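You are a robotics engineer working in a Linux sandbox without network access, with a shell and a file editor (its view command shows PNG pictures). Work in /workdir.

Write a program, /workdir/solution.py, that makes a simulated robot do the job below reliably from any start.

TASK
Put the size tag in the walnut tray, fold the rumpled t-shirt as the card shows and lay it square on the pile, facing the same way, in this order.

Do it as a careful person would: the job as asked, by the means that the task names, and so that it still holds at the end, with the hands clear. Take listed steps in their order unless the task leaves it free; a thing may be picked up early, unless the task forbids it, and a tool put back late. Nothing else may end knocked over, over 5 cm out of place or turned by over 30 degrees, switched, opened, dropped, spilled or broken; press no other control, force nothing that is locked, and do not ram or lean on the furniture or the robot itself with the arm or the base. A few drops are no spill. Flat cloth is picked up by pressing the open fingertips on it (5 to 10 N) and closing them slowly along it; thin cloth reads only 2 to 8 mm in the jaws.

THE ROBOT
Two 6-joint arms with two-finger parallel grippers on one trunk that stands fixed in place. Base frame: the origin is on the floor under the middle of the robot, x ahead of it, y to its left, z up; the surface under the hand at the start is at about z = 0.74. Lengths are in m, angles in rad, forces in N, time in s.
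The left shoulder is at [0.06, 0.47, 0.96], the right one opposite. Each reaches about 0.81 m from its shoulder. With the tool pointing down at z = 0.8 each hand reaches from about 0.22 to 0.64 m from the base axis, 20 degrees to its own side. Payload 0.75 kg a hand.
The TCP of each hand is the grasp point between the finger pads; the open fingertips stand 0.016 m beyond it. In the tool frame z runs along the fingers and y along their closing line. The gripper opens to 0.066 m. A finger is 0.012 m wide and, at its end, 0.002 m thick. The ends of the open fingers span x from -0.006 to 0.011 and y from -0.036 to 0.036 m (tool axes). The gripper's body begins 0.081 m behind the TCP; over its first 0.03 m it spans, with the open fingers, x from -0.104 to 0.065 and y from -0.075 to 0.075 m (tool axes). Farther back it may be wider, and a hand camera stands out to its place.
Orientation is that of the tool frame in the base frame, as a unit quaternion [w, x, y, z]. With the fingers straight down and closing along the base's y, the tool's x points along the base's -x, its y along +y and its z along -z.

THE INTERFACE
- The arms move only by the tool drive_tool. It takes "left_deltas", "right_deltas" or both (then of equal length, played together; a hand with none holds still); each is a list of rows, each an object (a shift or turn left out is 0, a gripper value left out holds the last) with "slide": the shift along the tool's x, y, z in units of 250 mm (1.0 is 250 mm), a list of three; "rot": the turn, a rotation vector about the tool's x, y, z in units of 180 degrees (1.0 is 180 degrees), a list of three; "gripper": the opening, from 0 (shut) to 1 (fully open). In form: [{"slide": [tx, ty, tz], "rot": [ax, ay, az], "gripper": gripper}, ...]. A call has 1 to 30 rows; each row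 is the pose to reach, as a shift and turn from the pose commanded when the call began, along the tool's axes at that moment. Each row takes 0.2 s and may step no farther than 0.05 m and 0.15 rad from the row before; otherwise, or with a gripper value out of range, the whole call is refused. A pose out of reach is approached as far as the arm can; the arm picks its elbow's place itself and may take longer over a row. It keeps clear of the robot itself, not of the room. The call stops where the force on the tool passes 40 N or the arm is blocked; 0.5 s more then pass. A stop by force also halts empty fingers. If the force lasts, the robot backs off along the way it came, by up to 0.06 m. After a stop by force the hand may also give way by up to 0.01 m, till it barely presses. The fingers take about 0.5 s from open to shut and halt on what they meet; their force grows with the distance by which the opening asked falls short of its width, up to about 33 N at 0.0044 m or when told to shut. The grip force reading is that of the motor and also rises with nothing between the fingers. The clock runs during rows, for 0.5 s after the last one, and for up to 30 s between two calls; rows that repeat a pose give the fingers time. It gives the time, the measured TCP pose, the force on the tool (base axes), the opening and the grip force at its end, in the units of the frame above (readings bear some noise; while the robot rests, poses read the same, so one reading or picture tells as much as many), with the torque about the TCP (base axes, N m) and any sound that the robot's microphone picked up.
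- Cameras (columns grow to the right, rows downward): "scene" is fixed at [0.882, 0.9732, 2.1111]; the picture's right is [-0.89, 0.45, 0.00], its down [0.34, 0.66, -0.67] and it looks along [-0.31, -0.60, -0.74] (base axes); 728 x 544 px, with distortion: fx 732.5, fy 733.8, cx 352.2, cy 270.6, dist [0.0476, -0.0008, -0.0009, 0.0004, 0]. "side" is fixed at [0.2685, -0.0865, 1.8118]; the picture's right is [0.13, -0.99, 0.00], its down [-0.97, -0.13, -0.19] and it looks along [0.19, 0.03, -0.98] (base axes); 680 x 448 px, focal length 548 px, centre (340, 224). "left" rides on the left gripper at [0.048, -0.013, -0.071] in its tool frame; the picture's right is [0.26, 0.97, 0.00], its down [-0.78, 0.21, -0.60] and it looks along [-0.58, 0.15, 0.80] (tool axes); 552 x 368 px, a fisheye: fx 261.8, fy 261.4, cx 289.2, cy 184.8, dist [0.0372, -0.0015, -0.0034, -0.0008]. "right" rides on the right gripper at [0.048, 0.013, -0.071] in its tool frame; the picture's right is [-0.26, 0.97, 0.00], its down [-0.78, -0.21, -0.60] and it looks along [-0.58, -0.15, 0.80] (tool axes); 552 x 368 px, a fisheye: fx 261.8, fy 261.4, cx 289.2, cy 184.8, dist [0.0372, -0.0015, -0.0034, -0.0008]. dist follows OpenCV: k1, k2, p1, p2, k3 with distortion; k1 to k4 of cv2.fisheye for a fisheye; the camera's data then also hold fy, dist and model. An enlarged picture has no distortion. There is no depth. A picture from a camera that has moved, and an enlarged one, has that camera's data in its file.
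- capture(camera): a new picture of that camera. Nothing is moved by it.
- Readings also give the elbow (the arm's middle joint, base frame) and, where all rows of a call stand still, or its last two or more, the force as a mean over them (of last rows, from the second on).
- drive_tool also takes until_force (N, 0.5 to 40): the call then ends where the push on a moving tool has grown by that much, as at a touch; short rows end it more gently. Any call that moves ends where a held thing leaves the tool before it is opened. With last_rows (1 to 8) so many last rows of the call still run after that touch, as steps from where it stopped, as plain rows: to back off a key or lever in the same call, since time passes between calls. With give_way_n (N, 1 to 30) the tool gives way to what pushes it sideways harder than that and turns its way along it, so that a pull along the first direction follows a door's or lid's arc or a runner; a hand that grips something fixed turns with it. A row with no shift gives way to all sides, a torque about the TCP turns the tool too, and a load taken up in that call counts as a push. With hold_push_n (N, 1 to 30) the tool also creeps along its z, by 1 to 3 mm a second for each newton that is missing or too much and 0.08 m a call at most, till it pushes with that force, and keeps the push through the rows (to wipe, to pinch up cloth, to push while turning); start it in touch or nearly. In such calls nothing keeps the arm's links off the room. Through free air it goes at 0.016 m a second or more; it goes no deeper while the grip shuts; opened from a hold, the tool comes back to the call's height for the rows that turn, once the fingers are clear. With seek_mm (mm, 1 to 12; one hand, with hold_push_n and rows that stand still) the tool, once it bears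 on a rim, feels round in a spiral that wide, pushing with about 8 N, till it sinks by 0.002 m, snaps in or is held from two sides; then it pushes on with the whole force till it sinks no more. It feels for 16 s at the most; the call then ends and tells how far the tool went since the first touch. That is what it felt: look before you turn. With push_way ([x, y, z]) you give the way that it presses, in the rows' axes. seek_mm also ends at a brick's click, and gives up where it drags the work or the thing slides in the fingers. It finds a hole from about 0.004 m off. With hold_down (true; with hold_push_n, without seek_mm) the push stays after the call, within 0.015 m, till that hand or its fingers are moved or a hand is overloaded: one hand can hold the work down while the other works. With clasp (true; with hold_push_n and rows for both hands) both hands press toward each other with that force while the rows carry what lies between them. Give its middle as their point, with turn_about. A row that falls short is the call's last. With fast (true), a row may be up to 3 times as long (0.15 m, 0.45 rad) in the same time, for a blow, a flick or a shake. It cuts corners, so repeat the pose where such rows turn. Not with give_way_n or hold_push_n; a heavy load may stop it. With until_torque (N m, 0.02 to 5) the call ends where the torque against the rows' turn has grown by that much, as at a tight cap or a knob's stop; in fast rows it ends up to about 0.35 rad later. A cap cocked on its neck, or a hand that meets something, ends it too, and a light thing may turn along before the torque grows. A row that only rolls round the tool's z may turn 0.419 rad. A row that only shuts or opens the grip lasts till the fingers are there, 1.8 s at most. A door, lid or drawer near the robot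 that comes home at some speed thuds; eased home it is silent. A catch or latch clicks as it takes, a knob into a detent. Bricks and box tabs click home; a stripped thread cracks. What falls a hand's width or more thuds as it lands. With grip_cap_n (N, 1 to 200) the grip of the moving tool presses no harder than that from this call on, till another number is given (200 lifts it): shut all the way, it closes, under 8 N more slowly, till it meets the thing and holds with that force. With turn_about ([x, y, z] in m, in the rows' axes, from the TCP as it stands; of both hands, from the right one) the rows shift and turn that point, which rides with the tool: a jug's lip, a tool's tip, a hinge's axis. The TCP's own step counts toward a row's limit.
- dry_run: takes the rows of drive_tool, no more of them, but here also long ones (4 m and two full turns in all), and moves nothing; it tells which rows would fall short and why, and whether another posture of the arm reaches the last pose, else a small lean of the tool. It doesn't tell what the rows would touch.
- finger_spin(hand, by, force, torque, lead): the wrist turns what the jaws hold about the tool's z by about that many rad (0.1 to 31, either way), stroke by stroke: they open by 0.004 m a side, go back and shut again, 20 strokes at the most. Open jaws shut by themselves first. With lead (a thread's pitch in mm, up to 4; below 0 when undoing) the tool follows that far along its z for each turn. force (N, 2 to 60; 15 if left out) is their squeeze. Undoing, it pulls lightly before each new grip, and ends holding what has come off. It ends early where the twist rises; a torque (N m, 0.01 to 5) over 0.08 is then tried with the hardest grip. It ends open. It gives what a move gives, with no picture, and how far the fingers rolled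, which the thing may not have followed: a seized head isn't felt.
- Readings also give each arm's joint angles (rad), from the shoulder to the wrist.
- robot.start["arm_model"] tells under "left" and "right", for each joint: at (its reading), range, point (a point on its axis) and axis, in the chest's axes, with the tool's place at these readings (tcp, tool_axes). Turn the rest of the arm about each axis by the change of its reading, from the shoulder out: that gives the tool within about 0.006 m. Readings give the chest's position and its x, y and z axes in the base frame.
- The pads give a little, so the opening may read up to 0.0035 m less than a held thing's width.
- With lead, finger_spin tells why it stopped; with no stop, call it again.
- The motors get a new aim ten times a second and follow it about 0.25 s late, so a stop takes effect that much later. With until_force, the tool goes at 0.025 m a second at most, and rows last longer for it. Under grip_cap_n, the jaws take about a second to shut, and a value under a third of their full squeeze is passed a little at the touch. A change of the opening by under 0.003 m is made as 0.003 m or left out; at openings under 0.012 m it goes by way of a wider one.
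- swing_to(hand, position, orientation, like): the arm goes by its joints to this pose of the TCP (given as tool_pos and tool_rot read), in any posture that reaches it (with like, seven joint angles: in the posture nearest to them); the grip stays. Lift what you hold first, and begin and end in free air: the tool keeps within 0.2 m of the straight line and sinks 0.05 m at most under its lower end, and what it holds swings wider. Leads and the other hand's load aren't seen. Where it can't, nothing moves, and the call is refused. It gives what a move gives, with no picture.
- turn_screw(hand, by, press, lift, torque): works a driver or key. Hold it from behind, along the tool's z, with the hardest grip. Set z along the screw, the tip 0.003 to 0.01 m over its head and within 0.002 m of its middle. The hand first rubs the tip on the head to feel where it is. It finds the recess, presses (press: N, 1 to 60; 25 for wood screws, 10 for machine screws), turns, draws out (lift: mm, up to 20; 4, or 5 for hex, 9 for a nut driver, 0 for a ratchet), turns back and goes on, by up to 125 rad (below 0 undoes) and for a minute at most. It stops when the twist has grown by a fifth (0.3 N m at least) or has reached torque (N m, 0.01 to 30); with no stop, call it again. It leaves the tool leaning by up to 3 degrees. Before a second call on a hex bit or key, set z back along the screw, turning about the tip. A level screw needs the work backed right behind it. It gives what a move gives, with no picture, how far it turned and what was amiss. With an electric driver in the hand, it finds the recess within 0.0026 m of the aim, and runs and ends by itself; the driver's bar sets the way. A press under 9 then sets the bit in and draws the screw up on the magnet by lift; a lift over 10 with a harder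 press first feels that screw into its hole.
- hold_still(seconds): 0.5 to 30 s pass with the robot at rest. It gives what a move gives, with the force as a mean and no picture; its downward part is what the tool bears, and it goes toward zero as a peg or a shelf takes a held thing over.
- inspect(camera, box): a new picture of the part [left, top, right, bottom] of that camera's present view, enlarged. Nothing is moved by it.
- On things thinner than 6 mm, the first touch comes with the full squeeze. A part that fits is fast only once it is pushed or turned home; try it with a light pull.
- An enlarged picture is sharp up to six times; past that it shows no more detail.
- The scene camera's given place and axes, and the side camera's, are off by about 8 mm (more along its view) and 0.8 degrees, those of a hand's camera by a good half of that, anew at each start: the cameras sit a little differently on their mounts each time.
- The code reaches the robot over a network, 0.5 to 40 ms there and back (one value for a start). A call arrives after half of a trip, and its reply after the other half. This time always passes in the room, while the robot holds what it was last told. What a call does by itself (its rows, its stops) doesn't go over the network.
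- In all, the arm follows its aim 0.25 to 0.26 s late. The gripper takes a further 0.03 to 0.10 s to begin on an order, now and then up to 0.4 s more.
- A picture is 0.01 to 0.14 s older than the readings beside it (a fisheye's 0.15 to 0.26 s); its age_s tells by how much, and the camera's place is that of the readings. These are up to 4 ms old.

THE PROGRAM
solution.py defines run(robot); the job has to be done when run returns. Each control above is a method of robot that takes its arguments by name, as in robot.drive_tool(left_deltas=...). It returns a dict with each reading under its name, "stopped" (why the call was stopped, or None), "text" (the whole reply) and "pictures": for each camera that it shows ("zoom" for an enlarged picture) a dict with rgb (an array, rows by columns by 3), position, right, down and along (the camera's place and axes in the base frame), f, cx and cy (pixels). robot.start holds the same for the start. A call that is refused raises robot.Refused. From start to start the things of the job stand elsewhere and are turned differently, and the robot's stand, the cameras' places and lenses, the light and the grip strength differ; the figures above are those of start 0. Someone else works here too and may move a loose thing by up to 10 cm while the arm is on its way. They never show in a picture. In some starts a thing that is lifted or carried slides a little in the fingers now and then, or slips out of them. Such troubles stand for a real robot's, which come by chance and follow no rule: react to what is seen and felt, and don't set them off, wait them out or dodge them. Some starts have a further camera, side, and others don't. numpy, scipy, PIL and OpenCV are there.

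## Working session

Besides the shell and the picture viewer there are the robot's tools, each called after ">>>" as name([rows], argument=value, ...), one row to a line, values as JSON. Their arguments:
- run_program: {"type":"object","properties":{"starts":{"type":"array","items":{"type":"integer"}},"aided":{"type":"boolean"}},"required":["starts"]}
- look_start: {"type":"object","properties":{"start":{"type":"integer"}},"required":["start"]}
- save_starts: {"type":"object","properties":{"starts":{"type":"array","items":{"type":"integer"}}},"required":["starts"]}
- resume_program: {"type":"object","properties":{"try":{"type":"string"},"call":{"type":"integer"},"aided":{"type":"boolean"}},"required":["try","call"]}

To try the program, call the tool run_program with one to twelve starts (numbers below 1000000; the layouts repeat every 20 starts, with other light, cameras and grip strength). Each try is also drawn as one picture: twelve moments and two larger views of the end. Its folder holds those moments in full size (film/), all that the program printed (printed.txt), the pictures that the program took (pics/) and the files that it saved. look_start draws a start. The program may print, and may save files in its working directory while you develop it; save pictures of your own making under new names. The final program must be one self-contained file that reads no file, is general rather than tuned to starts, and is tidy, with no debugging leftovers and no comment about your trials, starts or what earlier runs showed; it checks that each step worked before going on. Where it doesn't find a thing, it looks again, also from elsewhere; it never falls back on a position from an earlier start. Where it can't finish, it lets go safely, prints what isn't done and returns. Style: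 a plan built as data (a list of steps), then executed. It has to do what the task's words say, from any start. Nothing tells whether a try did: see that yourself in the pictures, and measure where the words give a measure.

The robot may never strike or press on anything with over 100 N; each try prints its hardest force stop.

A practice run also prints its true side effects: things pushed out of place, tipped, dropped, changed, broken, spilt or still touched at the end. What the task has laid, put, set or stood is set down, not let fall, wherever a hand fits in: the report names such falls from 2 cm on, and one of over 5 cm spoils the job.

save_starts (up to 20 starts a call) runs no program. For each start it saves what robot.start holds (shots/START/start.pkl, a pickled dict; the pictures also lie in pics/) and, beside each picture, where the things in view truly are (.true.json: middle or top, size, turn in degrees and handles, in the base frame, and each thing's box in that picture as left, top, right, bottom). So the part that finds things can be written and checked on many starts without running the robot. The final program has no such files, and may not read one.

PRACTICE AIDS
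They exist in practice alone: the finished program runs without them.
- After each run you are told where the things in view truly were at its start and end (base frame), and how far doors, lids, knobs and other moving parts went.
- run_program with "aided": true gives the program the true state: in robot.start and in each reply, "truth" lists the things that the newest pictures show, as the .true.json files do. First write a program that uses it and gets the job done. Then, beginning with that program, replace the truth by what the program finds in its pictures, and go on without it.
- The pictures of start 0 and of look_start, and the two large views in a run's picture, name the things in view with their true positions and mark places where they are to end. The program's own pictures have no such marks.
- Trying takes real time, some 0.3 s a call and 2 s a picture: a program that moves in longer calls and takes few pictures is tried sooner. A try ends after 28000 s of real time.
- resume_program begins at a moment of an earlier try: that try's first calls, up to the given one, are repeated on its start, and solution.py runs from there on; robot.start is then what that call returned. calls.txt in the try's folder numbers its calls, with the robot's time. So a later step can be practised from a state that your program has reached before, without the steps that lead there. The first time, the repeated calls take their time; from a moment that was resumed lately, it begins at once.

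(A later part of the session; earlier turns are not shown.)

View /workdir/v/a.png

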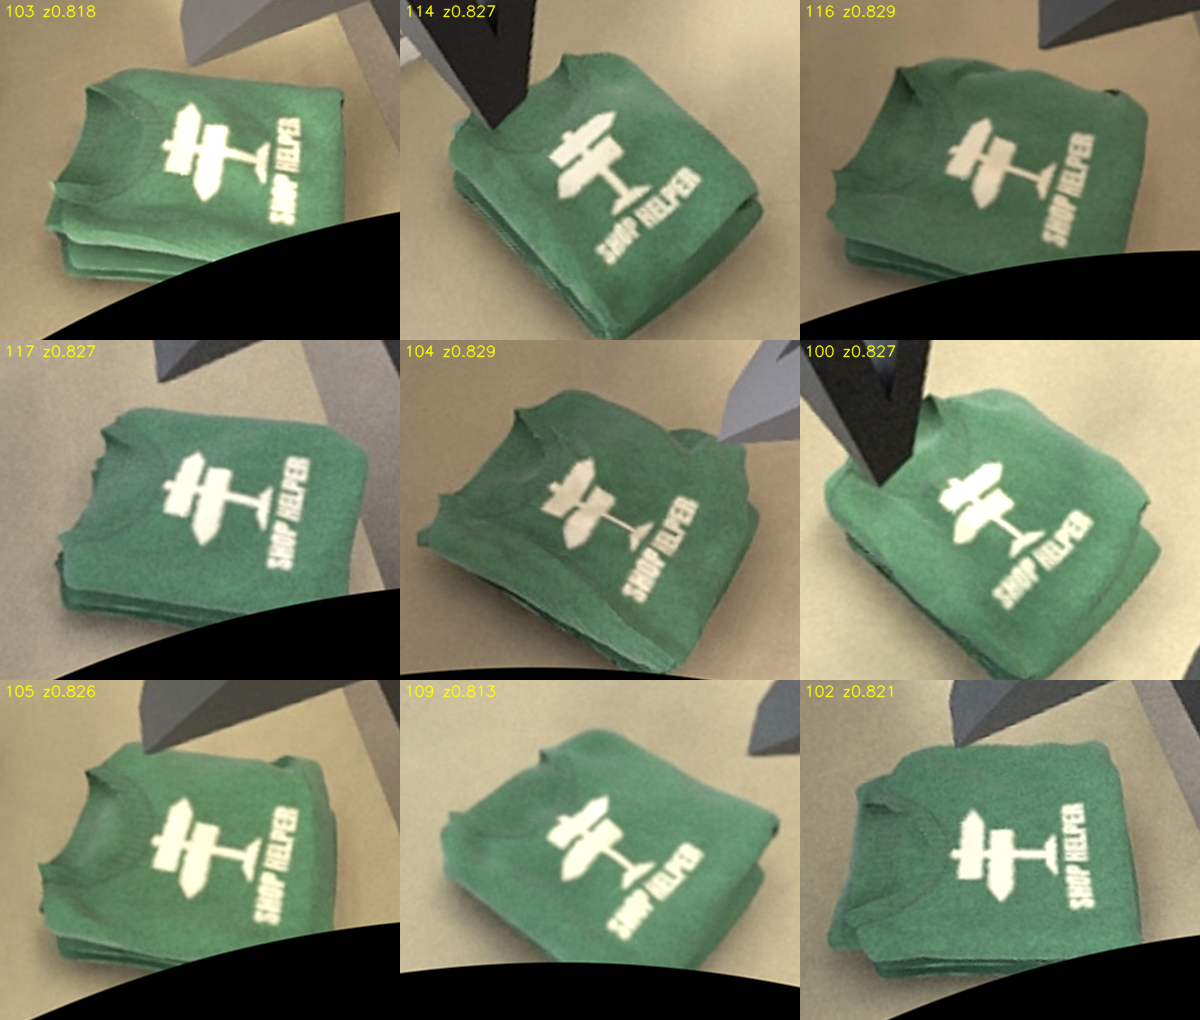

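```bash
cd /workdir/dev; wc -l parts/*; cat parts/60_things.py
```

```text
  169 parts/10_geometry.py
  100 parts/20_views.py
   88 parts/30_map.py
  155 parts/35_find.py
   98 parts/36_shirt.py
  162 parts/40_body.py
  103 parts/50_cloth.py
  156 parts/55_scene.py
  268 parts/60_things.py
  145 parts/70_fold.py
   73 parts/80_plan.py
    4 parts/99_dev.py
 1521 total
# ---------------------------------------------------------------- the tag and the tray

CARRYING = TABLE + 0.145


def grasps(body, hand, box, z, grip):
    """Poses that close across a box, for each lean and either way round, and their cost: infinite where they don't fit."""
    flip, lean = (a.ravel() for a in np.meshgrid((0, np.pi), np.arange(-0.7, 0.75, 0.1)))
    bearing = body.arms[hand].bearing(box.middle)
    swing = wrap(box.angle + flip - bearing)
    poses = level(box.middle, z, bearing + swing, lean)
    fits = body.fits(hand, poses, grip) & body.arms[hand].reaches(shifted(poses, -0.012 * UP)) & (np.abs(swing) < 2.4)
    return poses, np.where(fits, np.abs(lean) + 0.15 * np.abs(swing), np.inf)


def transfer(body, hand, start, start_z, goals, goal_z, grip):
    """The best poses for taking a box and putting it at one of some goals, and that goal; or None."""
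    takes, effort = grasps(body, hand, start, start_z, grip)
    best = (np.inf, None)
    for goal in goals:
        puts, cost = grasps(body, hand, goal, goal_z, grip)
        i = (cost + effort).argmin()
        if (cost + effort)[i] < best[0]:
            best = ((cost + effort)[i], (takes[i], puts[i], goal))
    return best[1]


def tag_transfer(scene, hand, tag, goals):
    return transfer(scene.body, hand, tag, scene.support(tag.middle) + 0.003, goals, scene.support(goals[0].middle) + 0.001, 1.0)


def in_tray(scene):
    return [scene.tag.moved(scene.tray.middle, scene.tray.angle + k * np.pi / 2) for k in range(4)]


def hand_for_tray(scene, tag):
    return next((hand for hand in HANDS if tag_transfer(scene, hand, tag, in_tray(scene))), None)


def carry_tag(scene, hand, goals):
    body = scene.body
    take, _, _ = tag_transfer(scene, hand, scene.tag, goals)
    body.alone(hand, backed(take, 0.1), 1.0)
    tag = scene.tag_in([body.view(hand)], scene.tag.middle, 0.05)
    TRACE("see", "hover", tag)
    if tag and not tag.near(scene.tag, 0.02, 0.3, np.pi):
        raise Failed("the size tag has been moved")
    take, put, goal = tag_transfer(scene, hand, tag or scene.tag, goals) or tag_transfer(scene, hand, scene.tag, goals)
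    scene.tag_set_down = False
    if not (body.arrive(hand, take) and body.set_grip([hand], 0.0) and 0.012 < body.opening(hand) < 0.046):
        body.let_go([hand], 1.0)
        raise Failed("the size tag was missed")
    TRACE("took", hand, body.opening(hand), body.pose(hand) - take)
    scene.tag = goal
    held = body.move({hand: [raised(take, CARRYING), raised(put, CARRYING)]}, step=0.04) and body.opening(hand) > 0.012
    if body.opening(hand) > 0.012:
        scene.tag_set_down = body.arrive(hand, put) and held and body.opening(hand) > 0.012
    TRACE("put", hand, body.opening(hand), body.pose(hand) - put, body.state[hand + "_force"])
    body.let_go([hand], 0.9)


def free_spots(scene):
    """Places and headings for the tag on the bare table between the arms, the best first."""
    grid = Grid((0.28, 0.58), (-0.24, 0.24), 0.01)
    taken = np.zeros(grid.xy.shape[:2], np.uint8)
    cv2.fillPoly(taken, [np.int32((scene.heap - grid.origin)[:, ::-1] / grid.cell + 0.5)], 1)
    gaps = [grid.distance(taken > 0), scene.pile.distance(grid.xy), scene.tray.distance(grid.xy), grid.xy[..., 0] - scene.edge]
    far = np.max([np.linalg.norm(grid.xy - arm.shoulder[:2], axis=2) for arm in scene.body.arms.values()], axis=0)
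    spots = []
    for angle in np.arange(0, np.pi, np.pi / 6):
        rim = np.vstack([Box((0, 0), angle, size).rim() for size in (TAG_SIZE, (0.02, 0.09))])
        room = grid.read(np.min(gaps, axis=0), grid.xy[:, :, None] + rim).min(-1)
        good = (room > 0.004) & (far < 0.7)
        spots += [(cost, xy, angle) for cost, xy in zip((np.maximum(far, 0.6) - 3 * np.minimum(room, 0.025))[good], grid.xy[good])]
    return [Box(xy, angle, TAG_SIZE) for _, xy, angle in sorted(spots, key=lambda spot: spot[0])]


def pass_tag(scene):
    """Where no hand reaches both the tag and the tray, one lays the tag out for the other."""
    if hand_for_tray(scene, scene.tag):
        return
    hand = "left" if scene.tag.middle[1] > 0 else "right"
    for spot in free_spots(scene)[:600]:
        goals = [spot, spot.moved(spot.middle, spot.angle + np.pi)]
        if tag_transfer(scene, hand, scene.tag, goals) and hand_for_tray(scene, spot):
            TRACE("spot", spot)
            return carry_tag(scene, hand, goals)
    raise Failed("there is no free spot for the size tag")


def tag_within_reach(scene):
    scene.see_tag()
    return hand_for_tray(scene, scene.tag) is not None


def stow_tag(scene):
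    hand = hand_for_tray(scene, scene.tag)
    if hand is None:
        raise Failed("the size tag lies out of reach")
    carry_tag(scene, hand, in_tray(scene))


def tag_stowed(scene):
    views = scene.close_up(scene.tray.middle, TRAY_RIM)
    scene.see_tray(views)
    scene.see_tag(views)
    return scene.tag_set_down and scene.tray.distance(scene.tag.rim()).max() < -0.002


def slide_tray(scene, goal):
    """Takes the tray by a wall that the tag leaves free, and slides it over the table."""
    body, tray = scene.body, scene.tray
    options = []
    for angle in tray.angle + np.arange(4) * np.pi / 2:
        wall = Box(tray.middle + (TRAY_SIZE[0] / 2 - 0.004) * way(angle + np.pi / 2), angle, (0.02, 0.04))
        poses = transfer(body, "left", wall, TRAY_FLOOR + 0.004, [wall.moved(wall.middle + goal - tray.middle)], TRAY_FLOOR + 0.004, 0.45)
        if poses:
            options.append((max(0.035 - scene.tag.distance(wall.middle), 0) + 0.01 * np.linalg.norm(poses[0][4:]), poses))
    if not options:
        raise Failed("the tray lies out of reach")
    take, put, _ = min(options, key=lambda option: option[0])[1]
    body.alone("left", shifted(take, 0.12 * UP), 0.45)
    if body.arrive("left", take) and body.set_grip(["left"], 0.0) and 0.002 < body.opening("left") < 0.014:
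        TRACE("took", "tray", body.opening("left"), body.pose("left") - take)
        body.move({"left": [body.aim("left") + put - take]}, step=0.025)
        scene.tag, scene.tray = scene.tag.moved(scene.tag.middle + goal - tray.middle), tray.moved(goal)
    TRACE("put", "tray", body.opening("left"), body.pose("left") - put, body.state["left_force"])
    body.let_go(["left"], 0.45)


def tray_in_way(scene):
    """How far the tray reaches into the place where the shirt is folded."""
    return max(scene.middle() + 0.245, 0.29) - scene.tray.rim()[:, 1].min()


def move_tray_aside(scene):
    if tray_in_way(scene) > 0:
        scene.homes.setdefault("tray", scene.tray)
        x, y = scene.tray.middle
        slide_tray(scene, vec(np.clip(x, 0.38, 0.5), min(y + tray_in_way(scene) + 0.025, scene.left_end - 0.07)))


def tray_aside(scene):
    if "tray" in scene.homes:
        scene.see_tray()
    return tray_in_way(scene) < 0.005


def move_tray_back(scene):
    if "tray" in scene.homes:
        views = scene.close_up(scene.tray.middle, TRAY_RIM)
        scene.see_tray(views)
        scene.tag = scene.tag_in(views, scene.tray.middle, 0.05) or scene.tag
        slide_tray(scene, scene.homes["tray"].middle)


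def tray_back(scene):
    scene.see_tray()
    return scene.tray.near(scene.homes.get("tray", scene.tray), 0.025, 0.35)


# ---------------------------------------------------------------- the pile


def strokes(pile, goal):
    """Pushes that bring the pile nearer its goal: the pile's poses on the way, the fingertips' places and their headings."""
    shift, turning = goal.middle - pile.middle, wrap(goal.angle - pile.angle)
    for side, most in product(range(4), (0.5, 0.2)):
        facing, depth, margin = pile.angle + side * np.pi / 2, PILE_SIZE[side % 2] / 2, PILE_SIZE[1 - side % 2] / 2 - 0.045
        forward = shift @ way(facing)
        if forward < 0.008:
            continue
        spin = np.clip(turning, -4.5 * forward, 4.5 * forward)
        wanted = wrap(heading(shift) - facing - spin / 2)
        slant = np.clip(wanted, -most, most)  # so far friction carries the pile sideways; the rest is steered, in a bow
        bow = np.clip((wanted - slant) * np.pi / 2, *vec(-1, 1) * (4.5 * forward - abs(spin)) / np.pi)
        parts = np.linspace(0, 1, 2 + int(forward / 0.02))
        turns = spin * parts + bow * np.sin(np.pi * parts)
        track = np.cumsum([(0, 0)] + [way(facing + slant + t) for t in (turns[1:] + turns[:-1]) / 2], axis=0)
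        piles = [pile.moved(pile.middle + xy, pile.angle + t) for xy, t in zip(track * (shift @ track[-1]) / (track[-1] @ track[-1]), turns)]
        beside = np.clip(-depth * np.tan(slant) - 0.005 * spin / forward, -margin, margin)
        yield piles, np.array([Box(p.middle, facing + t).world(-depth, beside) for p, t in zip(piles, turns)]), facing + turns


Push = namedtuple("Push", "cost hand poses facings end")


def pushes(body, pile, goal):
    """The best push for each hand and each side of the pile; its cost is mostly what it leaves of the way."""
    best = {}
    for (piles, places, facings), hand, lean, flip in product(strokes(pile, goal), HANDS, (0.0, 0.1, 0.2, 0.35, 0.55, 0.8), (0, 1)):
        bearing = body.arms[hand].bearing(places[0])
        yaws = facings - facings[0] + bearing + wrap(facings[0] + flip * np.pi - bearing)
        poses = level(places, TABLE + 0.009, yaws, lean * (1 - 2 * flip))
        fits = body.fits(hand, poses, 1.0) & body.arms[hand].reaches(shifted(poses, -0.008 * UP))
        count, key = np.argmin(np.r_[fits, False]), (hand, facings[0])
        if count > 1:
            end = piles[count - 1]
            cost = np.linalg.norm(goal.middle - end.middle) + 0.1 * abs(wrap(goal.angle - end.angle)) + 0.03 * abs(lean - 0.35) + 0.003 * flip
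            start = body.eased(hand, shifted(poses[0], -0.035 * way(facings[0])), 1.0) if key not in best or cost < best[key].cost else None
            if start is not None:
                best[key] = Push(cost, hand, np.vstack([start, poses[:count]]), facings[:count], end)
    return sorted(best.values(), key=lambda push: push.cost)


def best_push(body, pile, goal):
    """The push that gets there, or else the one after which a second gets nearest."""
    options = pushes(body, pile, goal)
    if not options:
        raise Failed("the pile lies out of reach")
    if options[0].cost < 0.03:
        return options[0]
    return min(options, key=lambda push: 0.1 * push.cost + min(p.cost for p in [push] + pushes(body, push.end, goal)))


def push_pile(scene, goal):
    """One push with the open fingertips, low against the pile's side."""
    body = scene.body
    body.room.pop("pile", None)
    _, hand, poses, facings, end = best_push(body, scene.pile, goal)
    TRACE("push", hand, scene.pile, "to", end, "goal", goal, poses[1], poses[-1])
    body.alone(hand, raised(poses[0], CARRYING), 1.0)
    if body.arrive(hand, poses[0]):
        body.move({hand: list(shifted(poses[1:], (body.aim(hand)[2] - poses[0][2]) * UP))}, step=0.03)
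        scene.pile = end
    TRACE("pushed", body.pose(hand) - poses[-1], body.state[hand + "_force"])
    away = shifted(body.aim(hand), -0.025 * way(facings[-1]))
    body.move({hand: [away, raised(away, CARRYING)]})


def stretch_to(scene, pile):
    """How far the left hand has to reach to lay the shirt on the pile there."""
    return np.linalg.norm(pile.world(-0.094, -0.115) - scene.body.arms["left"].shoulder[:2])


def laying_place(scene):
    """Where both hands can lay the shirt on the pile, as far as may be from the shirt."""
    places = (Box((max(0.405, scene.edge + 0.125), y), -0.3, PILE_SIZE) for y in np.arange(-0.2, 0.1, 0.002))
    return next(place for place in places if stretch_to(scene, place) < 0.708)


def fetch_pile(scene):
    if "pile" not in scene.homes:
        frame = scene.see_pile()
        if frame and abs(wrap(frame.angle - scene.pile.angle)) > np.pi / 2:
            scene.pile = scene.pile.moved(scene.pile.middle, wrap(scene.pile.angle + np.pi))
        scene.homes["pile"] = scene.pile
    push_pile(scene, laying_place(scene))


def pile_fetched(scene):
    scene.see_pile()
    if stretch_to(scene, scene.pile) > 0.732 or not scene.pile.near(laying_place(scene), 0.055, 0.25):
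        return False
    frame = scene.shirt and scene.shirt.frame
    return not frame or pinch_poses(scene.body, seam_spots(frame, SECOND_SIDE, (-0.034, -0.187)), TABLE, 0.72) is not None


def return_pile(scene):
    if "pile" in scene.homes:
        push_pile(scene, scene.homes["pile"])


def pile_back(scene):
    scene.see_pile()
    return scene.pile.near(scene.homes.get("pile", scene.pile), 0.024, 0.25)
```

```bash
cd /workdir/dev; cat parts/70_fold.py parts/80_plan.py
```

```text
# ---------------------------------------------------------------- folding the shirt

HALFWAY, FIRST_SIDE, SECOND_SIDE = -0.2, -0.1, 0.083
LAST_FOLD = [(-0.015, 0.36), (-0.03, 0.31), (-0.09, 0.255), (-0.135, 0.225), (-0.175, 0.171)]
LAST_FOLD += [(-0.145, 0.166), (-0.085, 0.116), (-0.037, 0.066), (0, 0.028)]


def frame_of_shirt(scene):
    if scene.shirt is None or scene.shirt.frame is None:
        raise Failed("the shirt's print doesn't show")
    return scene.shirt.frame


def pull_by_corners(scene):
    """Takes two corners on the near side and lays the shirt out away from the robot, which turns it over."""
    body, y, tips = scene.body, scene.middle(), scene.shirt.tips
    pairs = [(a, b) for a, b in product(tips, tips) if a[0][1] - b[0][1] > 0.08]
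    pairs.sort(key=lambda p: p[1][0][1] - p[0][0][1] + 1.5 * (p[0][0][0] + p[1][0][0]) + 0.05 * (p[0][2] + p[1][2]))
    for pair in pairs:
        spots = {hand: (xy + 0.012 * way(inward), inward) for hand, (xy, inward, _) in zip(HANDS, pair)}
        if pinch_poses(body, spots, TABLE, 0.55):
            TRACE("corners", spots)
            pinch(body, spots, grip=0.55)
            x = min(max(0.655, scene.edge + 0.4), scene.farthest(y))
            drape(body, vec(x, y), np.pi / 2, vec(1, 0), lay_course(0.39, x - 0.245), span=0.31)
            return body.let_go(HANDS, 0.45)
    raise Failed("the shirt shows no two corners within reach")


def pull_by_shoulders(scene):
    """Lifts the shirt by its shoulders, so that it hangs out, and lays it down with the collar towards the robot."""
    body, shirt, y = scene.body, scene.shirt, scene.middle()
    across = 0.11 if shirt.lower_edge()[0] < -0.28 else 0.072
    spots = {hand: (shirt.shoulder(-SIGN[hand], across), shirt.frame.angle + np.pi / 2) for hand in HANDS}
    pinch(body, spots, grip=0.45, turning=wrap(np.pi - shirt.frame.angle))
    far = min(scene.farthest(y), 0.68)
    x, span = max(0.25, far - 0.39, scene.edge + 0.05), max(np.linalg.norm(spots["left"][0] - spots["right"][0]) + 0.008, 2 * across)
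    drape(body, vec(x, y), np.pi / 2, vec(-1, 0), lay_course(0.385, far - x), span=span)
    body.let_go(HANDS, 0.35, vec(-0.025, 0))


def spread(scene):
    scene.body.room.pop("heap", None)
    if scene.shirt is None:
        scene.see_shirt(np.clip(scene.heap[:, 1].mean(), -0.08, 0.08))
    frame = scene.shirt.frame
    if frame and abs(wrap(frame.angle - np.pi)) < 1.9:
        pull_by_shoulders(scene)
    else:
        pull_by_corners(scene)


def is_spread(scene):
    scene.see_shirt(scene.middle())
    shirt, frame = scene.shirt, frame_of_shirt(scene)
    wide = shirt.covers(HALFWAY, vec(-0.135, 0.135))
    return wide and shirt.distortion < 0.15 and shirt.lower_edge()[0] < -0.28 and abs(wrap(frame.angle - np.pi)) < 0.6


def fold_hem(scene):
    """Lifts the shirt along its waist and lays it down doubled, the hem under the collar."""
    body, frame = scene.body, frame_of_shirt(scene)
    pinch(body, {hand: (frame.world(HALFWAY, -SIGN[hand] * 0.13), frame.angle + np.pi / 2) for hand in HANDS}, grip=0.42)
    drape(body, vec(max(0.52, scene.edge + 0.26), scene.middle()), np.pi / 2, vec(1, 0), lay_course(0.21, drag=0.05))
    body.let_go(HANDS, 0.35, vec(0.025, 0))


def doubled(shirt, longest):
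    if shirt.frame is None:
        return False
    place, slope, stray = shirt.lower_edge()
    return 0.18 < -place < longest and abs(slope) < 0.12 and stray < 0.012


def hem_folded(scene):
    scene.see_shirt(scene.middle())
    return doubled(scene.shirt, 0.212)


def seam_of(shirt, across):
    """Where to pinch along a side fold, so that both hands get all layers: by the collar, and by the lower edge."""
    fold = shirt.lower_edge()[0]
    return min(-0.034, 2 * fold - HEM - 0.013, shirt.extent(across)[1] - 0.016), shirt.extent(0.96 * across)[0] + 0.018


def seam_spots(frame, across, seam):
    return {hand: (frame.world(along, across), frame.angle) for hand, along in zip(("right", "left"), seam)}


def pinch_seam(body, frame, across, seam, z, turning):
    TRACE("seam", across, seam)
    pinch(body, seam_spots(frame, across, seam), z, 0.72, turning, least=0.004)


def squared(shirt):
    """The shirt's frame, turned halfway to its lower edge."""
    angle = shirt.frame.angle - 0.5 * shirt.lower_edge()[1]
    return shirt.frame.moved(shirt.frame.world(*PRINT_MIDDLE) - PRINT_MIDDLE[0] * way(angle), angle)


def fold_side(scene):
    """Lifts the shirt along one side's fold, turns it and lays it down with that side and sleeve underneath."""
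    body, _ = scene.body, frame_of_shirt(scene)
    seam = seam_of(scene.shirt, FIRST_SIDE)
    pinch_seam(body, squared(scene.shirt), FIRST_SIDE, seam, TABLE, np.pi / 2)
    x, y = max(0.285, scene.edge + 0.02), 0.065 + (seam[0] - seam[1]) / 2
    course = lay_course(0.3, min(scene.farthest(y), 0.6) - x, 0.03, 0.024)
    drape(body, vec(x, y), np.pi / 2, vec(-1, 0), course, stretch=0.004)
    body.let_go(HANDS, 0.4, vec(-0.025, 0))


def side_folded(scene):
    scene.see_shirt(0.08)
    shirt = scene.shirt
    return doubled(shirt, 0.219) and shirt.covers(-0.11, vec(-0.08, 0.12)) and not shirt.covers(-0.11, vec(-0.13))


def lay_on_pile(scene):
    """Lifts the shirt along the other side's fold and lays it on the pile in a Z: side and sleeve first, the front over them."""
    body = scene.body
    if scene.seam and scene.pile.distance(frame_of_shirt(scene).world(*PRINT_MIDDLE)) < 0:
        frame, z = scene.shirt.frame, PILE_TOP
    else:
        scene.top = scene.see_pile(scene.see_shirt(0.03)) or Box(scene.pile.world(PILE_SIZE[0] / 2, 0), scene.pile.angle)
        frame_of_shirt(scene)
        scene.seam, frame, z = seam_of(scene.shirt, SECOND_SIDE), squared(scene.shirt), TABLE
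    top = scene.top
    pinch_seam(body, frame, SECOND_SIDE, scene.seam, z, wrap(top.angle - frame.angle))
    drape(body, top.world(np.mean(scene.seam), 0.06), top.angle + np.pi - 0.035, top.axes[1], LAST_FOLD, PILE_TOP, stretch=0.004)
    body.let_go(HANDS, 0.4, 0.02 * top.axes[1])


def lies_square(scene):
    views = scene.overhead(scene.pile.middle[1])
    chart = scene.chart(views, PILE_TOP + 0.012, scene.pile.middle, 0.27)
    blobs = chart.grid.blobs(chart.grid.opened(chart.cloth, 0.002), 0.02)
    if not blobs:
        return False
    scene.shirt = Shirt(chart, blobs[0])
    frame = frame_of_shirt(scene)
    offset, beyond = scene.top.local(frame.world(*PRINT_MIDDLE)) - PRINT_MIDDLE, scene.pile.distance(scene.shirt.outline).max()
    TRACE("see", "laid", scene.shirt, offset, np.degrees(wrap(frame.angle - scene.top.angle)), beyond)
    return np.abs(offset).max() < 0.015 and abs(wrap(frame.angle - scene.top.angle)) < 0.12 and beyond < 0.03


# ---------------------------------------------------------------- the plan


def all_found(scene):
    return None not in (scene.tag, scene.tray, scene.pile) and scene.heap is not None


def park(scene):
    scene.views([{}])


def parked(scene):
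    return all(scene.body.pose(hand)[2] > CARRYING for hand in HANDS)


# A step whose check fails is taken again, from the step called back if it names one, until its tries are used up.
Step = namedtuple("Step", "key goal action check tries back", defaults=[None])
PLAN = [
    Step("survey", "find the tag, the tray, the shirt and the pile", Scene.survey, all_found, 3),
    Step("pass", "bring the size tag within reach of the tray", pass_tag, tag_within_reach, 4),
    Step("stow", "put the size tag in the tray", stow_tag, tag_stowed, 4, "pass"),
    Step("clear", "slide the tray aside", move_tray_aside, tray_aside, 3),
    Step("spread", "spread the shirt", spread, is_spread, 5),
    Step("hem", "fold the hem to the collar", fold_hem, hem_folded, 3, "spread"),
    Step("side", "fold one side and sleeve in", fold_side, side_folded, 3, "spread"),
    Step("fetch", "bring the pile within reach of both hands", fetch_pile, pile_fetched, 4),
    Step("lay", "fold the other side in and lay the shirt square on the pile", lay_on_pile, lies_square, 2),
    Step("pile", "put the pile back in its place", return_pile, pile_back, 6),
    Step("tray", "put the tray back in its place", move_tray_back, tray_back, 3),
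    Step("park", "take the hands clear", park, parked, 2),
]


def get_clear(body):
    """After a step that broke off: opens what is shut and lifts what is low."""
    low = [hand for hand in HANDS if body.pose(hand)[2] < CARRYING - 0.03 or body.grips[hand] == 0]
    if low:
        body.let_go(low, 0.8)


def succeeds(step, scene):
    """Takes a step, and then looks at what came of it."""
    troubles = (Failed, scene.body.robot.Refused)
    TRACE("step", step.key, scene.body.state["clock"])
    try:
        step.action(scene)
    except troubles as trouble:
        print(f"Trying to {step.goal}: {trouble}.")
        with suppress(*troubles):
            get_clear(scene.body)
    try:
        return step.check(scene)
    except troubles as trouble:
        print(f"After trying to {step.goal}: {trouble}.")
        return False


def run(robot):
    scene, keys = Scene(Body(robot)), [step.key for step in PLAN]
    failures, done, index = Counter(), {}, 0
    while index < len(PLAN):
        step = PLAN[index]
        done[step.key] = succeeds(step, scene)
        TRACE("result", step.key, done[step.key])
        failures[step.key] += not done[step.key]
        if not done[step.key] and failures[step.key] < step.tries:
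            index = keys.index(step.back or step.key)
        elif all_found(scene):
            index += 1
        else:
            break
    left_undone = [step.goal for step in PLAN if not done.get(step.key)]
    print("Not done: " + "; ".join(left_undone) + "." if left_undone else "The job is done.")
```

```bash
cd /workdir/dev; cat parts/40_body.py parts/50_cloth.py
```

```text
# ---------------------------------------------------------------- moving


class Body:
    """Moves both hands through true poses, clear of each other and of the room, and takes their pictures."""

    LEANS = np.mgrid[-22:23, -22:23].reshape(2, -1).T * 0.06
    LEANS = np.pad(LEANS[np.argsort(np.linalg.norm(LEANS, axis=1))], ((0, 0), (4, 0)))

    def __init__(self, robot):
        self.robot, self.state = robot, robot.start
        self.arms = {hand: Arm(hand) for hand in HANDS}
        self.asked = {hand: self.reading(hand) for hand in HANDS}
        self.grips = {hand: 1.0 for hand in HANDS}
        self.unsure = set()
        self.room = {"stand": (Box((-0.2, 0), 0, (0.77, 2)), 0.835), "table": (Box((0, 0), 0, (4, 4)), TABLE)}

    def reading(self, hand):
        return np.array(self.state[hand + "_tool_pos"], float), from_quaternion(self.state[hand + "_tool_rot"])

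    def pose(self, hand):
        return self.arms[hand].true_pose(*self.reading(hand))

    def aim(self, hand):
        return self.arms[hand].true_pose(*self.asked[hand])

    def opening(self, hand):
        return self.state[hand + "_opening"]

    def view(self, hand):
        return View(hand, self.arms[hand], self.robot.capture(camera=hand)["pictures"][hand], *self.reading(hand))

    def clear(self, poses, grip):
        middles, radii = hand_balls(poses, grip)
        gaps = [np.hypot(np.maximum(box.distance(middles[..., :2]), 0), np.maximum(middles[..., 2] - top, 0)) for box, top in self.room.values()]
        return (np.min(gaps, axis=0) > radii + 0.003).all(-1)

    def fits(self, hand, poses, grip):
        return self.arms[hand].reaches(poses) & self.clear(poses, grip)

    def eased(self, hand, pose, grip):
        """The pose with the least further lean that brings it within reach and clear of the room, or None."""
        for leans in np.split(self.LEANS, [1, 120, 600]):
            good = self.fits(hand, pose + leans, grip)
            if good.any():
                return pose + leans[good.argmax()]
        return None

    def move(self, ways, grip=None, step=0.045, rest=0):
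        """Takes each hand through its poses, all in step. False if the robot stopped on the way."""
        width = max(self.grips[hand] for hand in ways) if grip is None else grip
        rows, last = [], {hand: self.aim(hand) for hand in ways}
        for goals in zip(*ways.values()):
            goals = dict(zip(ways, goals))
            rows += [self._settled(wanted, width) for wanted in self._between(last, goals, step)]
            last = goals
        return self._drive(rows + rows[-1:] * rest, grip)

    def nudge(self, poses, step=0.007):
        """A short, slow move straight to these poses, for working in touch."""
        return self._drive(self._between({hand: self.aim(hand) for hand in poses}, poses, step), None)

    def arrive(self, hand, pose, grip=None):
        """Comes down onto a pose, making up for the arm's sag."""
        if not self.move({hand: [shifted(pose, 0.045 * UP), shifted(pose, 0.022 * UP)]}, grip):
            return False
        return self.nudge({hand: shifted(pose, self.aim(hand)[:3] - self.pose(hand)[:3])}, 0.008)

    def alone(self, hand, pose, grip):
        """Takes one hand to a pose while the other gets out of its way."""
        return self.move({h: [pose if h == hand else mirrored(h, *PARKED)] for h in HANDS}, grip, rest=1)

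    def set_grip(self, hands, grip):
        return self._drive([{hand: self.aim(hand) for hand in hands}], grip)

    def let_go(self, hands, grip, wipe=None):
        """Opens, strokes pinched cloth flat by wipe, and draws back along the fingers."""
        self.set_grip(hands, grip)
        if wipe is not None:
            self.move({h: [shifted(self.aim(h), at(wipe, 0.003))] for h in hands}, step=0.02)
        backs = {h: backed(self.aim(h), 0.03) for h in hands}
        self.move({h: [back, shifted(back, 0.08 * UP)] for h, back in backs.items()})

    def _settled(self, wanted, grip):
        """The wanted poses, leaning as far as reach, the room and the other hand make it needful."""
        poses = {hand: wanted[hand] if hand in wanted else self.aim(hand) for hand in HANDS}
        across = np.r_[np.zeros(4), unit(poses["right"][:2] - poses["left"][:2])]
        for lean in np.arange(0, 0.9, 0.06):
            poses.update({hand: self.eased(hand, pose + SIGN[hand] * lean * across, grip) for hand, pose in wanted.items()})
            if any(pose is None for pose in poses.values()):
                break
            if hands_gap(poses["left"], poses["right"], grip) > 0.008:
                return {hand: poses[hand] for hand in wanted}
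        raise Failed("no room or reach for " + " and ".join(f"the {h} hand at {np.round(p[:3], 2)}" for h, p in wanted.items()))

    @staticmethod
    def _between(start, end, step):
        spans = {hand: end[hand] - start[hand] for hand in end}
        count = max(max(np.linalg.norm(s[:3]) / step, np.linalg.norm(s[3:]) / 0.13) for s in spans.values())
        count = max(1, int(np.ceil(count)))
        return [{hand: start[hand] + i / count * span for hand, span in spans.items()} for i in range(1, count + 1)]

    def _drive(self, rows, grip):
        """Sends rows of true poses, split where a step would be too long for the robot."""
        path = [{hand: self.asked[hand] for hand in rows[0]}]
        for row in rows:
            start, end = path[-1], {hand: self.arms[hand].frame_to_ask(pose) for hand, pose in row.items()}
            hops = {hand: (end[hand][0] - pos, rotvec_of(rot.T @ end[hand][1])) for hand, (pos, rot) in start.items()}
            count = 1 + int(max(max(np.linalg.norm(d) / 0.0495, np.linalg.norm(r) / 0.149) for d, r in hops.values()))
            for part in np.arange(1, count + 1) / count:
                path.append({h: (start[h][0] + part * d, start[h][1] @ turn(part * r)) for h, (d, r) in hops.items()})
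        return all(self._call(path[i : i + 30], grip) for i in range(1, len(path), 30))

    def _call(self, path, grip):
        calls = {}
        for hand in path[0]:
            pos, rot = self.asked[hand]
            frames = [row[hand] for row in path]
            deltas = [{"slide": (rot.T @ (p - pos) / 0.25).tolist(), "rot": (rotvec_of(rot.T @ r) / np.pi).tolist()} for p, r in frames]
            calls[hand + "_deltas"] = deltas if grip is None else [dict(delta, gripper=float(grip)) for delta in deltas]
            self.grips[hand] = self.grips[hand] if grip is None else grip
        self.state = self.robot.drive_tool(**calls)
        astray = any(np.linalg.norm(self.reading(hand)[0] - pos) > 0.035 for hand, (pos, _) in path[-1].items())
        if self.state["stopped"] or astray:
            self.asked.update({hand: self.reading(hand) for hand in path[-1]})
            self.unsure.update(path[-1])
            return False
        self.asked.update(path[-1])
        return True

    def realign(self):
        """After a stop, makes the robot's commanded pose the one that is reckoned with here."""
        while self.unsure:
            hand = self.unsure.pop()
            pos, rot = self.asked[hand]
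            quaternion = np.roll(Rotation.from_matrix(rot).as_quat(), 1)
            like = list(self.state[hand + "_joint angles"])
            with suppress(self.robot.Refused):
                self.state = self.robot.swing_to(hand=hand, position=pos.tolist(), orientation=quaternion.tolist(), like=like)


def mirrored(hand, x, y, z, yaw, lean, middle=0.0):
    """A pose given for the left hand, or its mirror image about y = middle for the right one."""
    s = SIGN[hand]
    return pose_at((x, middle + s * y), z, s * yaw, lean * way(s * yaw))


PARKED = (0.36, 0.36, 1.0, -0.7, 0.0)
OVERHEAD = [(0.33, 0.16, 1.09, -1.65, -0.2), (0.45, 0.15, 1.09, -1.55, 0.2)]
SURVEY = [
    (0.28, 0.14, 1.03, -0.4, -0.15),
    (0.40, 0.15, 1.08, -0.9, 0.0),
    (0.52, 0.14, 1.02, -0.5, 0.45),
    (0.40, 0.17, 0.95, -1.2, 0.1),
    (0.46, 0.30, 1.03, -0.9, 0.0),
    (0.44, 0.44, 1.08, 0.0, -0.05),
    (0.33, 0.36, 0.96, 0.3, 0.0),
    (0.26, 0.44, 1.08, -0.1, -0.25),
    (0.30, 0.28, 1.10, -0.7, -0.35),
]


# ---------------------------------------------------------------- handling cloth


def level_poses(body, hand, xy, z, ridge, grip, turning=0.0):
    """Poses with both fingertips on a surface about xy, and how far each is from upright and from closing across ridge."""
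    bearing = body.arms[hand].bearing(xy)
    yaw, lean = (a.ravel() for a in np.meshgrid(bearing + np.arange(-2.4, 2.41, 0.1), np.arange(-0.72, 0.9, 0.04)))
    poses = level(xy, z, yaw, lean)
    good = body.fits(hand, poses, grip) & body.arms[hand].reaches(shifted(poses, -0.012 * UP))
    cost = np.abs(wrap(yaw - ridge, np.pi)) + 0.5 * np.abs(lean) + 0.05 * np.abs(yaw - bearing)
    cost += np.maximum(np.abs(yaw + turning - bearing) - 2.2, 0)
    return poses[good], cost[good]


def pinch_poses(body, spots, z, grip, turning=0.0):
    """The best poses for pinching at each hand's spot (place, heading of the ridge to be raised), or None."""
    options = {hand: level_poses(body, hand, xy, z, ridge, grip, turning) for hand, (xy, ridge) in spots.items()}
    if any(len(cost) == 0 for _, cost in options.values()):
        return None
    if len(spots) == 1:
        return {hand: poses[cost.argmin()] for hand, (poses, cost) in options.items()}
    (left, left_cost), (right, right_cost) = options["left"], options["right"]
    order = np.argsort(left_cost[:, None] ** 2 + right_cost**2, axis=None)[:60000]
    for chunk in np.array_split(order, 1 + len(order) // 1500):
        i, j = np.divmod(chunk, len(right))
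        good = hands_gap(left[i], right[j], grip) > 0.016
        if good.any():
            return {"left": left[i[good.argmax()]], "right": right[j[good.argmax()]]}
    return None


def press_down(body, poses, grip, firm=0.0028):
    """Lowers the open fingertips from just above their poses until each hand bears on the surface."""
    body.move({h: [shifted(p, 0.04 * UP), shifted(p, 0.024 * UP), shifted(p, 0.008 * UP)] for h, p in poses.items()}, grip)
    goals = {h: shifted(p, body.aim(h)[:3] - body.pose(h)[:3] - 0.002 * UP) for h, p in poses.items()}
    for _ in range(4):
        before = {h: body.pose(h)[2] - body.aim(h)[2] for h in goals}
        if not body.nudge(goals):
            return
        lag = {h: body.pose(h)[2] - body.aim(h)[2] - before[h] for h in goals}
        TRACE("press", {h: (body.pose(h)[:3] - poses[h][:3], round(float(lag[h]), 4), body.state[h + "_force"]) for h in goals})
        goals = {h: shifted(body.aim(h), -0.004 * UP) for h in goals if lag[h] < firm}
        if not goals:
            return


def pinch(body, spots, z=TABLE, grip=0.5, turning=0.0, least=0.0007):
    """Pinches the cloth at each hand's spot; a hand that gets less than least tries again, wider. True if all then hold."""
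    poses = pinch_poses(body, spots, z, grip, turning)
    if poses is None:
        raise Failed("the cloth lies out of reach")
    TRACE("poses", poses)
    body.move({h: [raised(p, z + 0.13)] for h, p in poses.items()}, grip)
    for attempt in range(3):
        press_down(body, poses, min(grip + 0.12 * attempt, 1.0), 0.0028 + 0.0006 * attempt)
        for _ in range(3):
            if body.set_grip(list(poses), 0.0) and all(body.opening(h) < 0.02 for h in poses):
                break
        TRACE("pinch", body.state["clock"], {h: (body.opening(h), body.pose(h)[:3] - poses[h][:3]) for h in poses})
        poses = {h: p for h, p in poses.items() if body.opening(h) < least}
        if not poses or attempt == 2:
            break
        body.set_grip(list(poses), grip)
        body.nudge({h: shifted(body.aim(h), 0.03 * UP) for h in poses}, 0.02)
    return holding(body, spots)


def lay_course(length, room=1.0, drag=0.025, low=0.02):
    """Distances from the end and heights that lay hanging cloth out flat behind the hands."""
    course = [(0.95 * length + drag, length + 0.045), (0.86 * length + drag, length - 0.015), (0.66 * length + 0.7 * drag, 0.62 * length + 0.01)]
    course += [(0.29 * length, 0.19 * length + 0.012), (0.146 * length, low + 0.017), (0, low)]
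    return [(-min(back, room), up) for back, up in course]


def drape(body, end, line, toward, course, z=TABLE, span=None, stretch=0.005):
    """Lifts the edge that both hands hold, turns it to the heading line (right hand to left) and takes it through a course."""
    held = {h: body.pose(h)[:2] for h in HANDS}
    start, first = heading(held["left"] - held["right"]), (held["left"] + held["right"]) / 2
    turning, half = wrap(line - start), np.linalg.norm(held["left"] - held["right"]) / 2
    span = half + stretch if span is None else span / 2
    top, height = (first + end + course[0][0] * toward) / 2, z + course[0][1] + 0.015 - TABLE
    lift, lay = {}, {}
    for hand in HANDS:
        pose, side = body.aim(hand), SIGN[hand]
        bearing = body.arms[hand].bearing(end + side * span * way(line))
        yaw = bearing + np.clip(pose[3] + turning - bearing, -2.3, 2.3)
        lift[hand] = [shifted(pose, 0.055 * UP)]
        for part, go, rise in ((0.0, 0.2, 0.55), (0.25, 0.6, 0.9), (1.0, 1.0, 1.0)):
            xy = first + go * (top - first) + side * (half + go * (span - half)) * way(start + part * turning)
            lift[hand].append(pose_at(xy, TABLE + rise * height, pose[3] + part * (yaw - pose[3]), (1 - go) * pose[4:]))
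        lay[hand] = [pose_at(end + out * toward + side * span * way(line), z + up, yaw) for out, up in course]
    done = body.move({h: lift[h] + lay[h] for h in HANDS}, step=0.04)
    TRACE("draped", done, [body.opening(h) for h in HANDS], {h: body.pose(h) - lay[h][-1] for h in HANDS})
    if not done:
        passed = sum(z + up > body.pose("left")[2] for _, up in course[:-1])
        body.move({h: lay[h][passed:] for h in HANDS}, step=0.04)
    return done


def holding(body, hands):
    return all(body.opening(h) > 0.0007 for h in hands)
```

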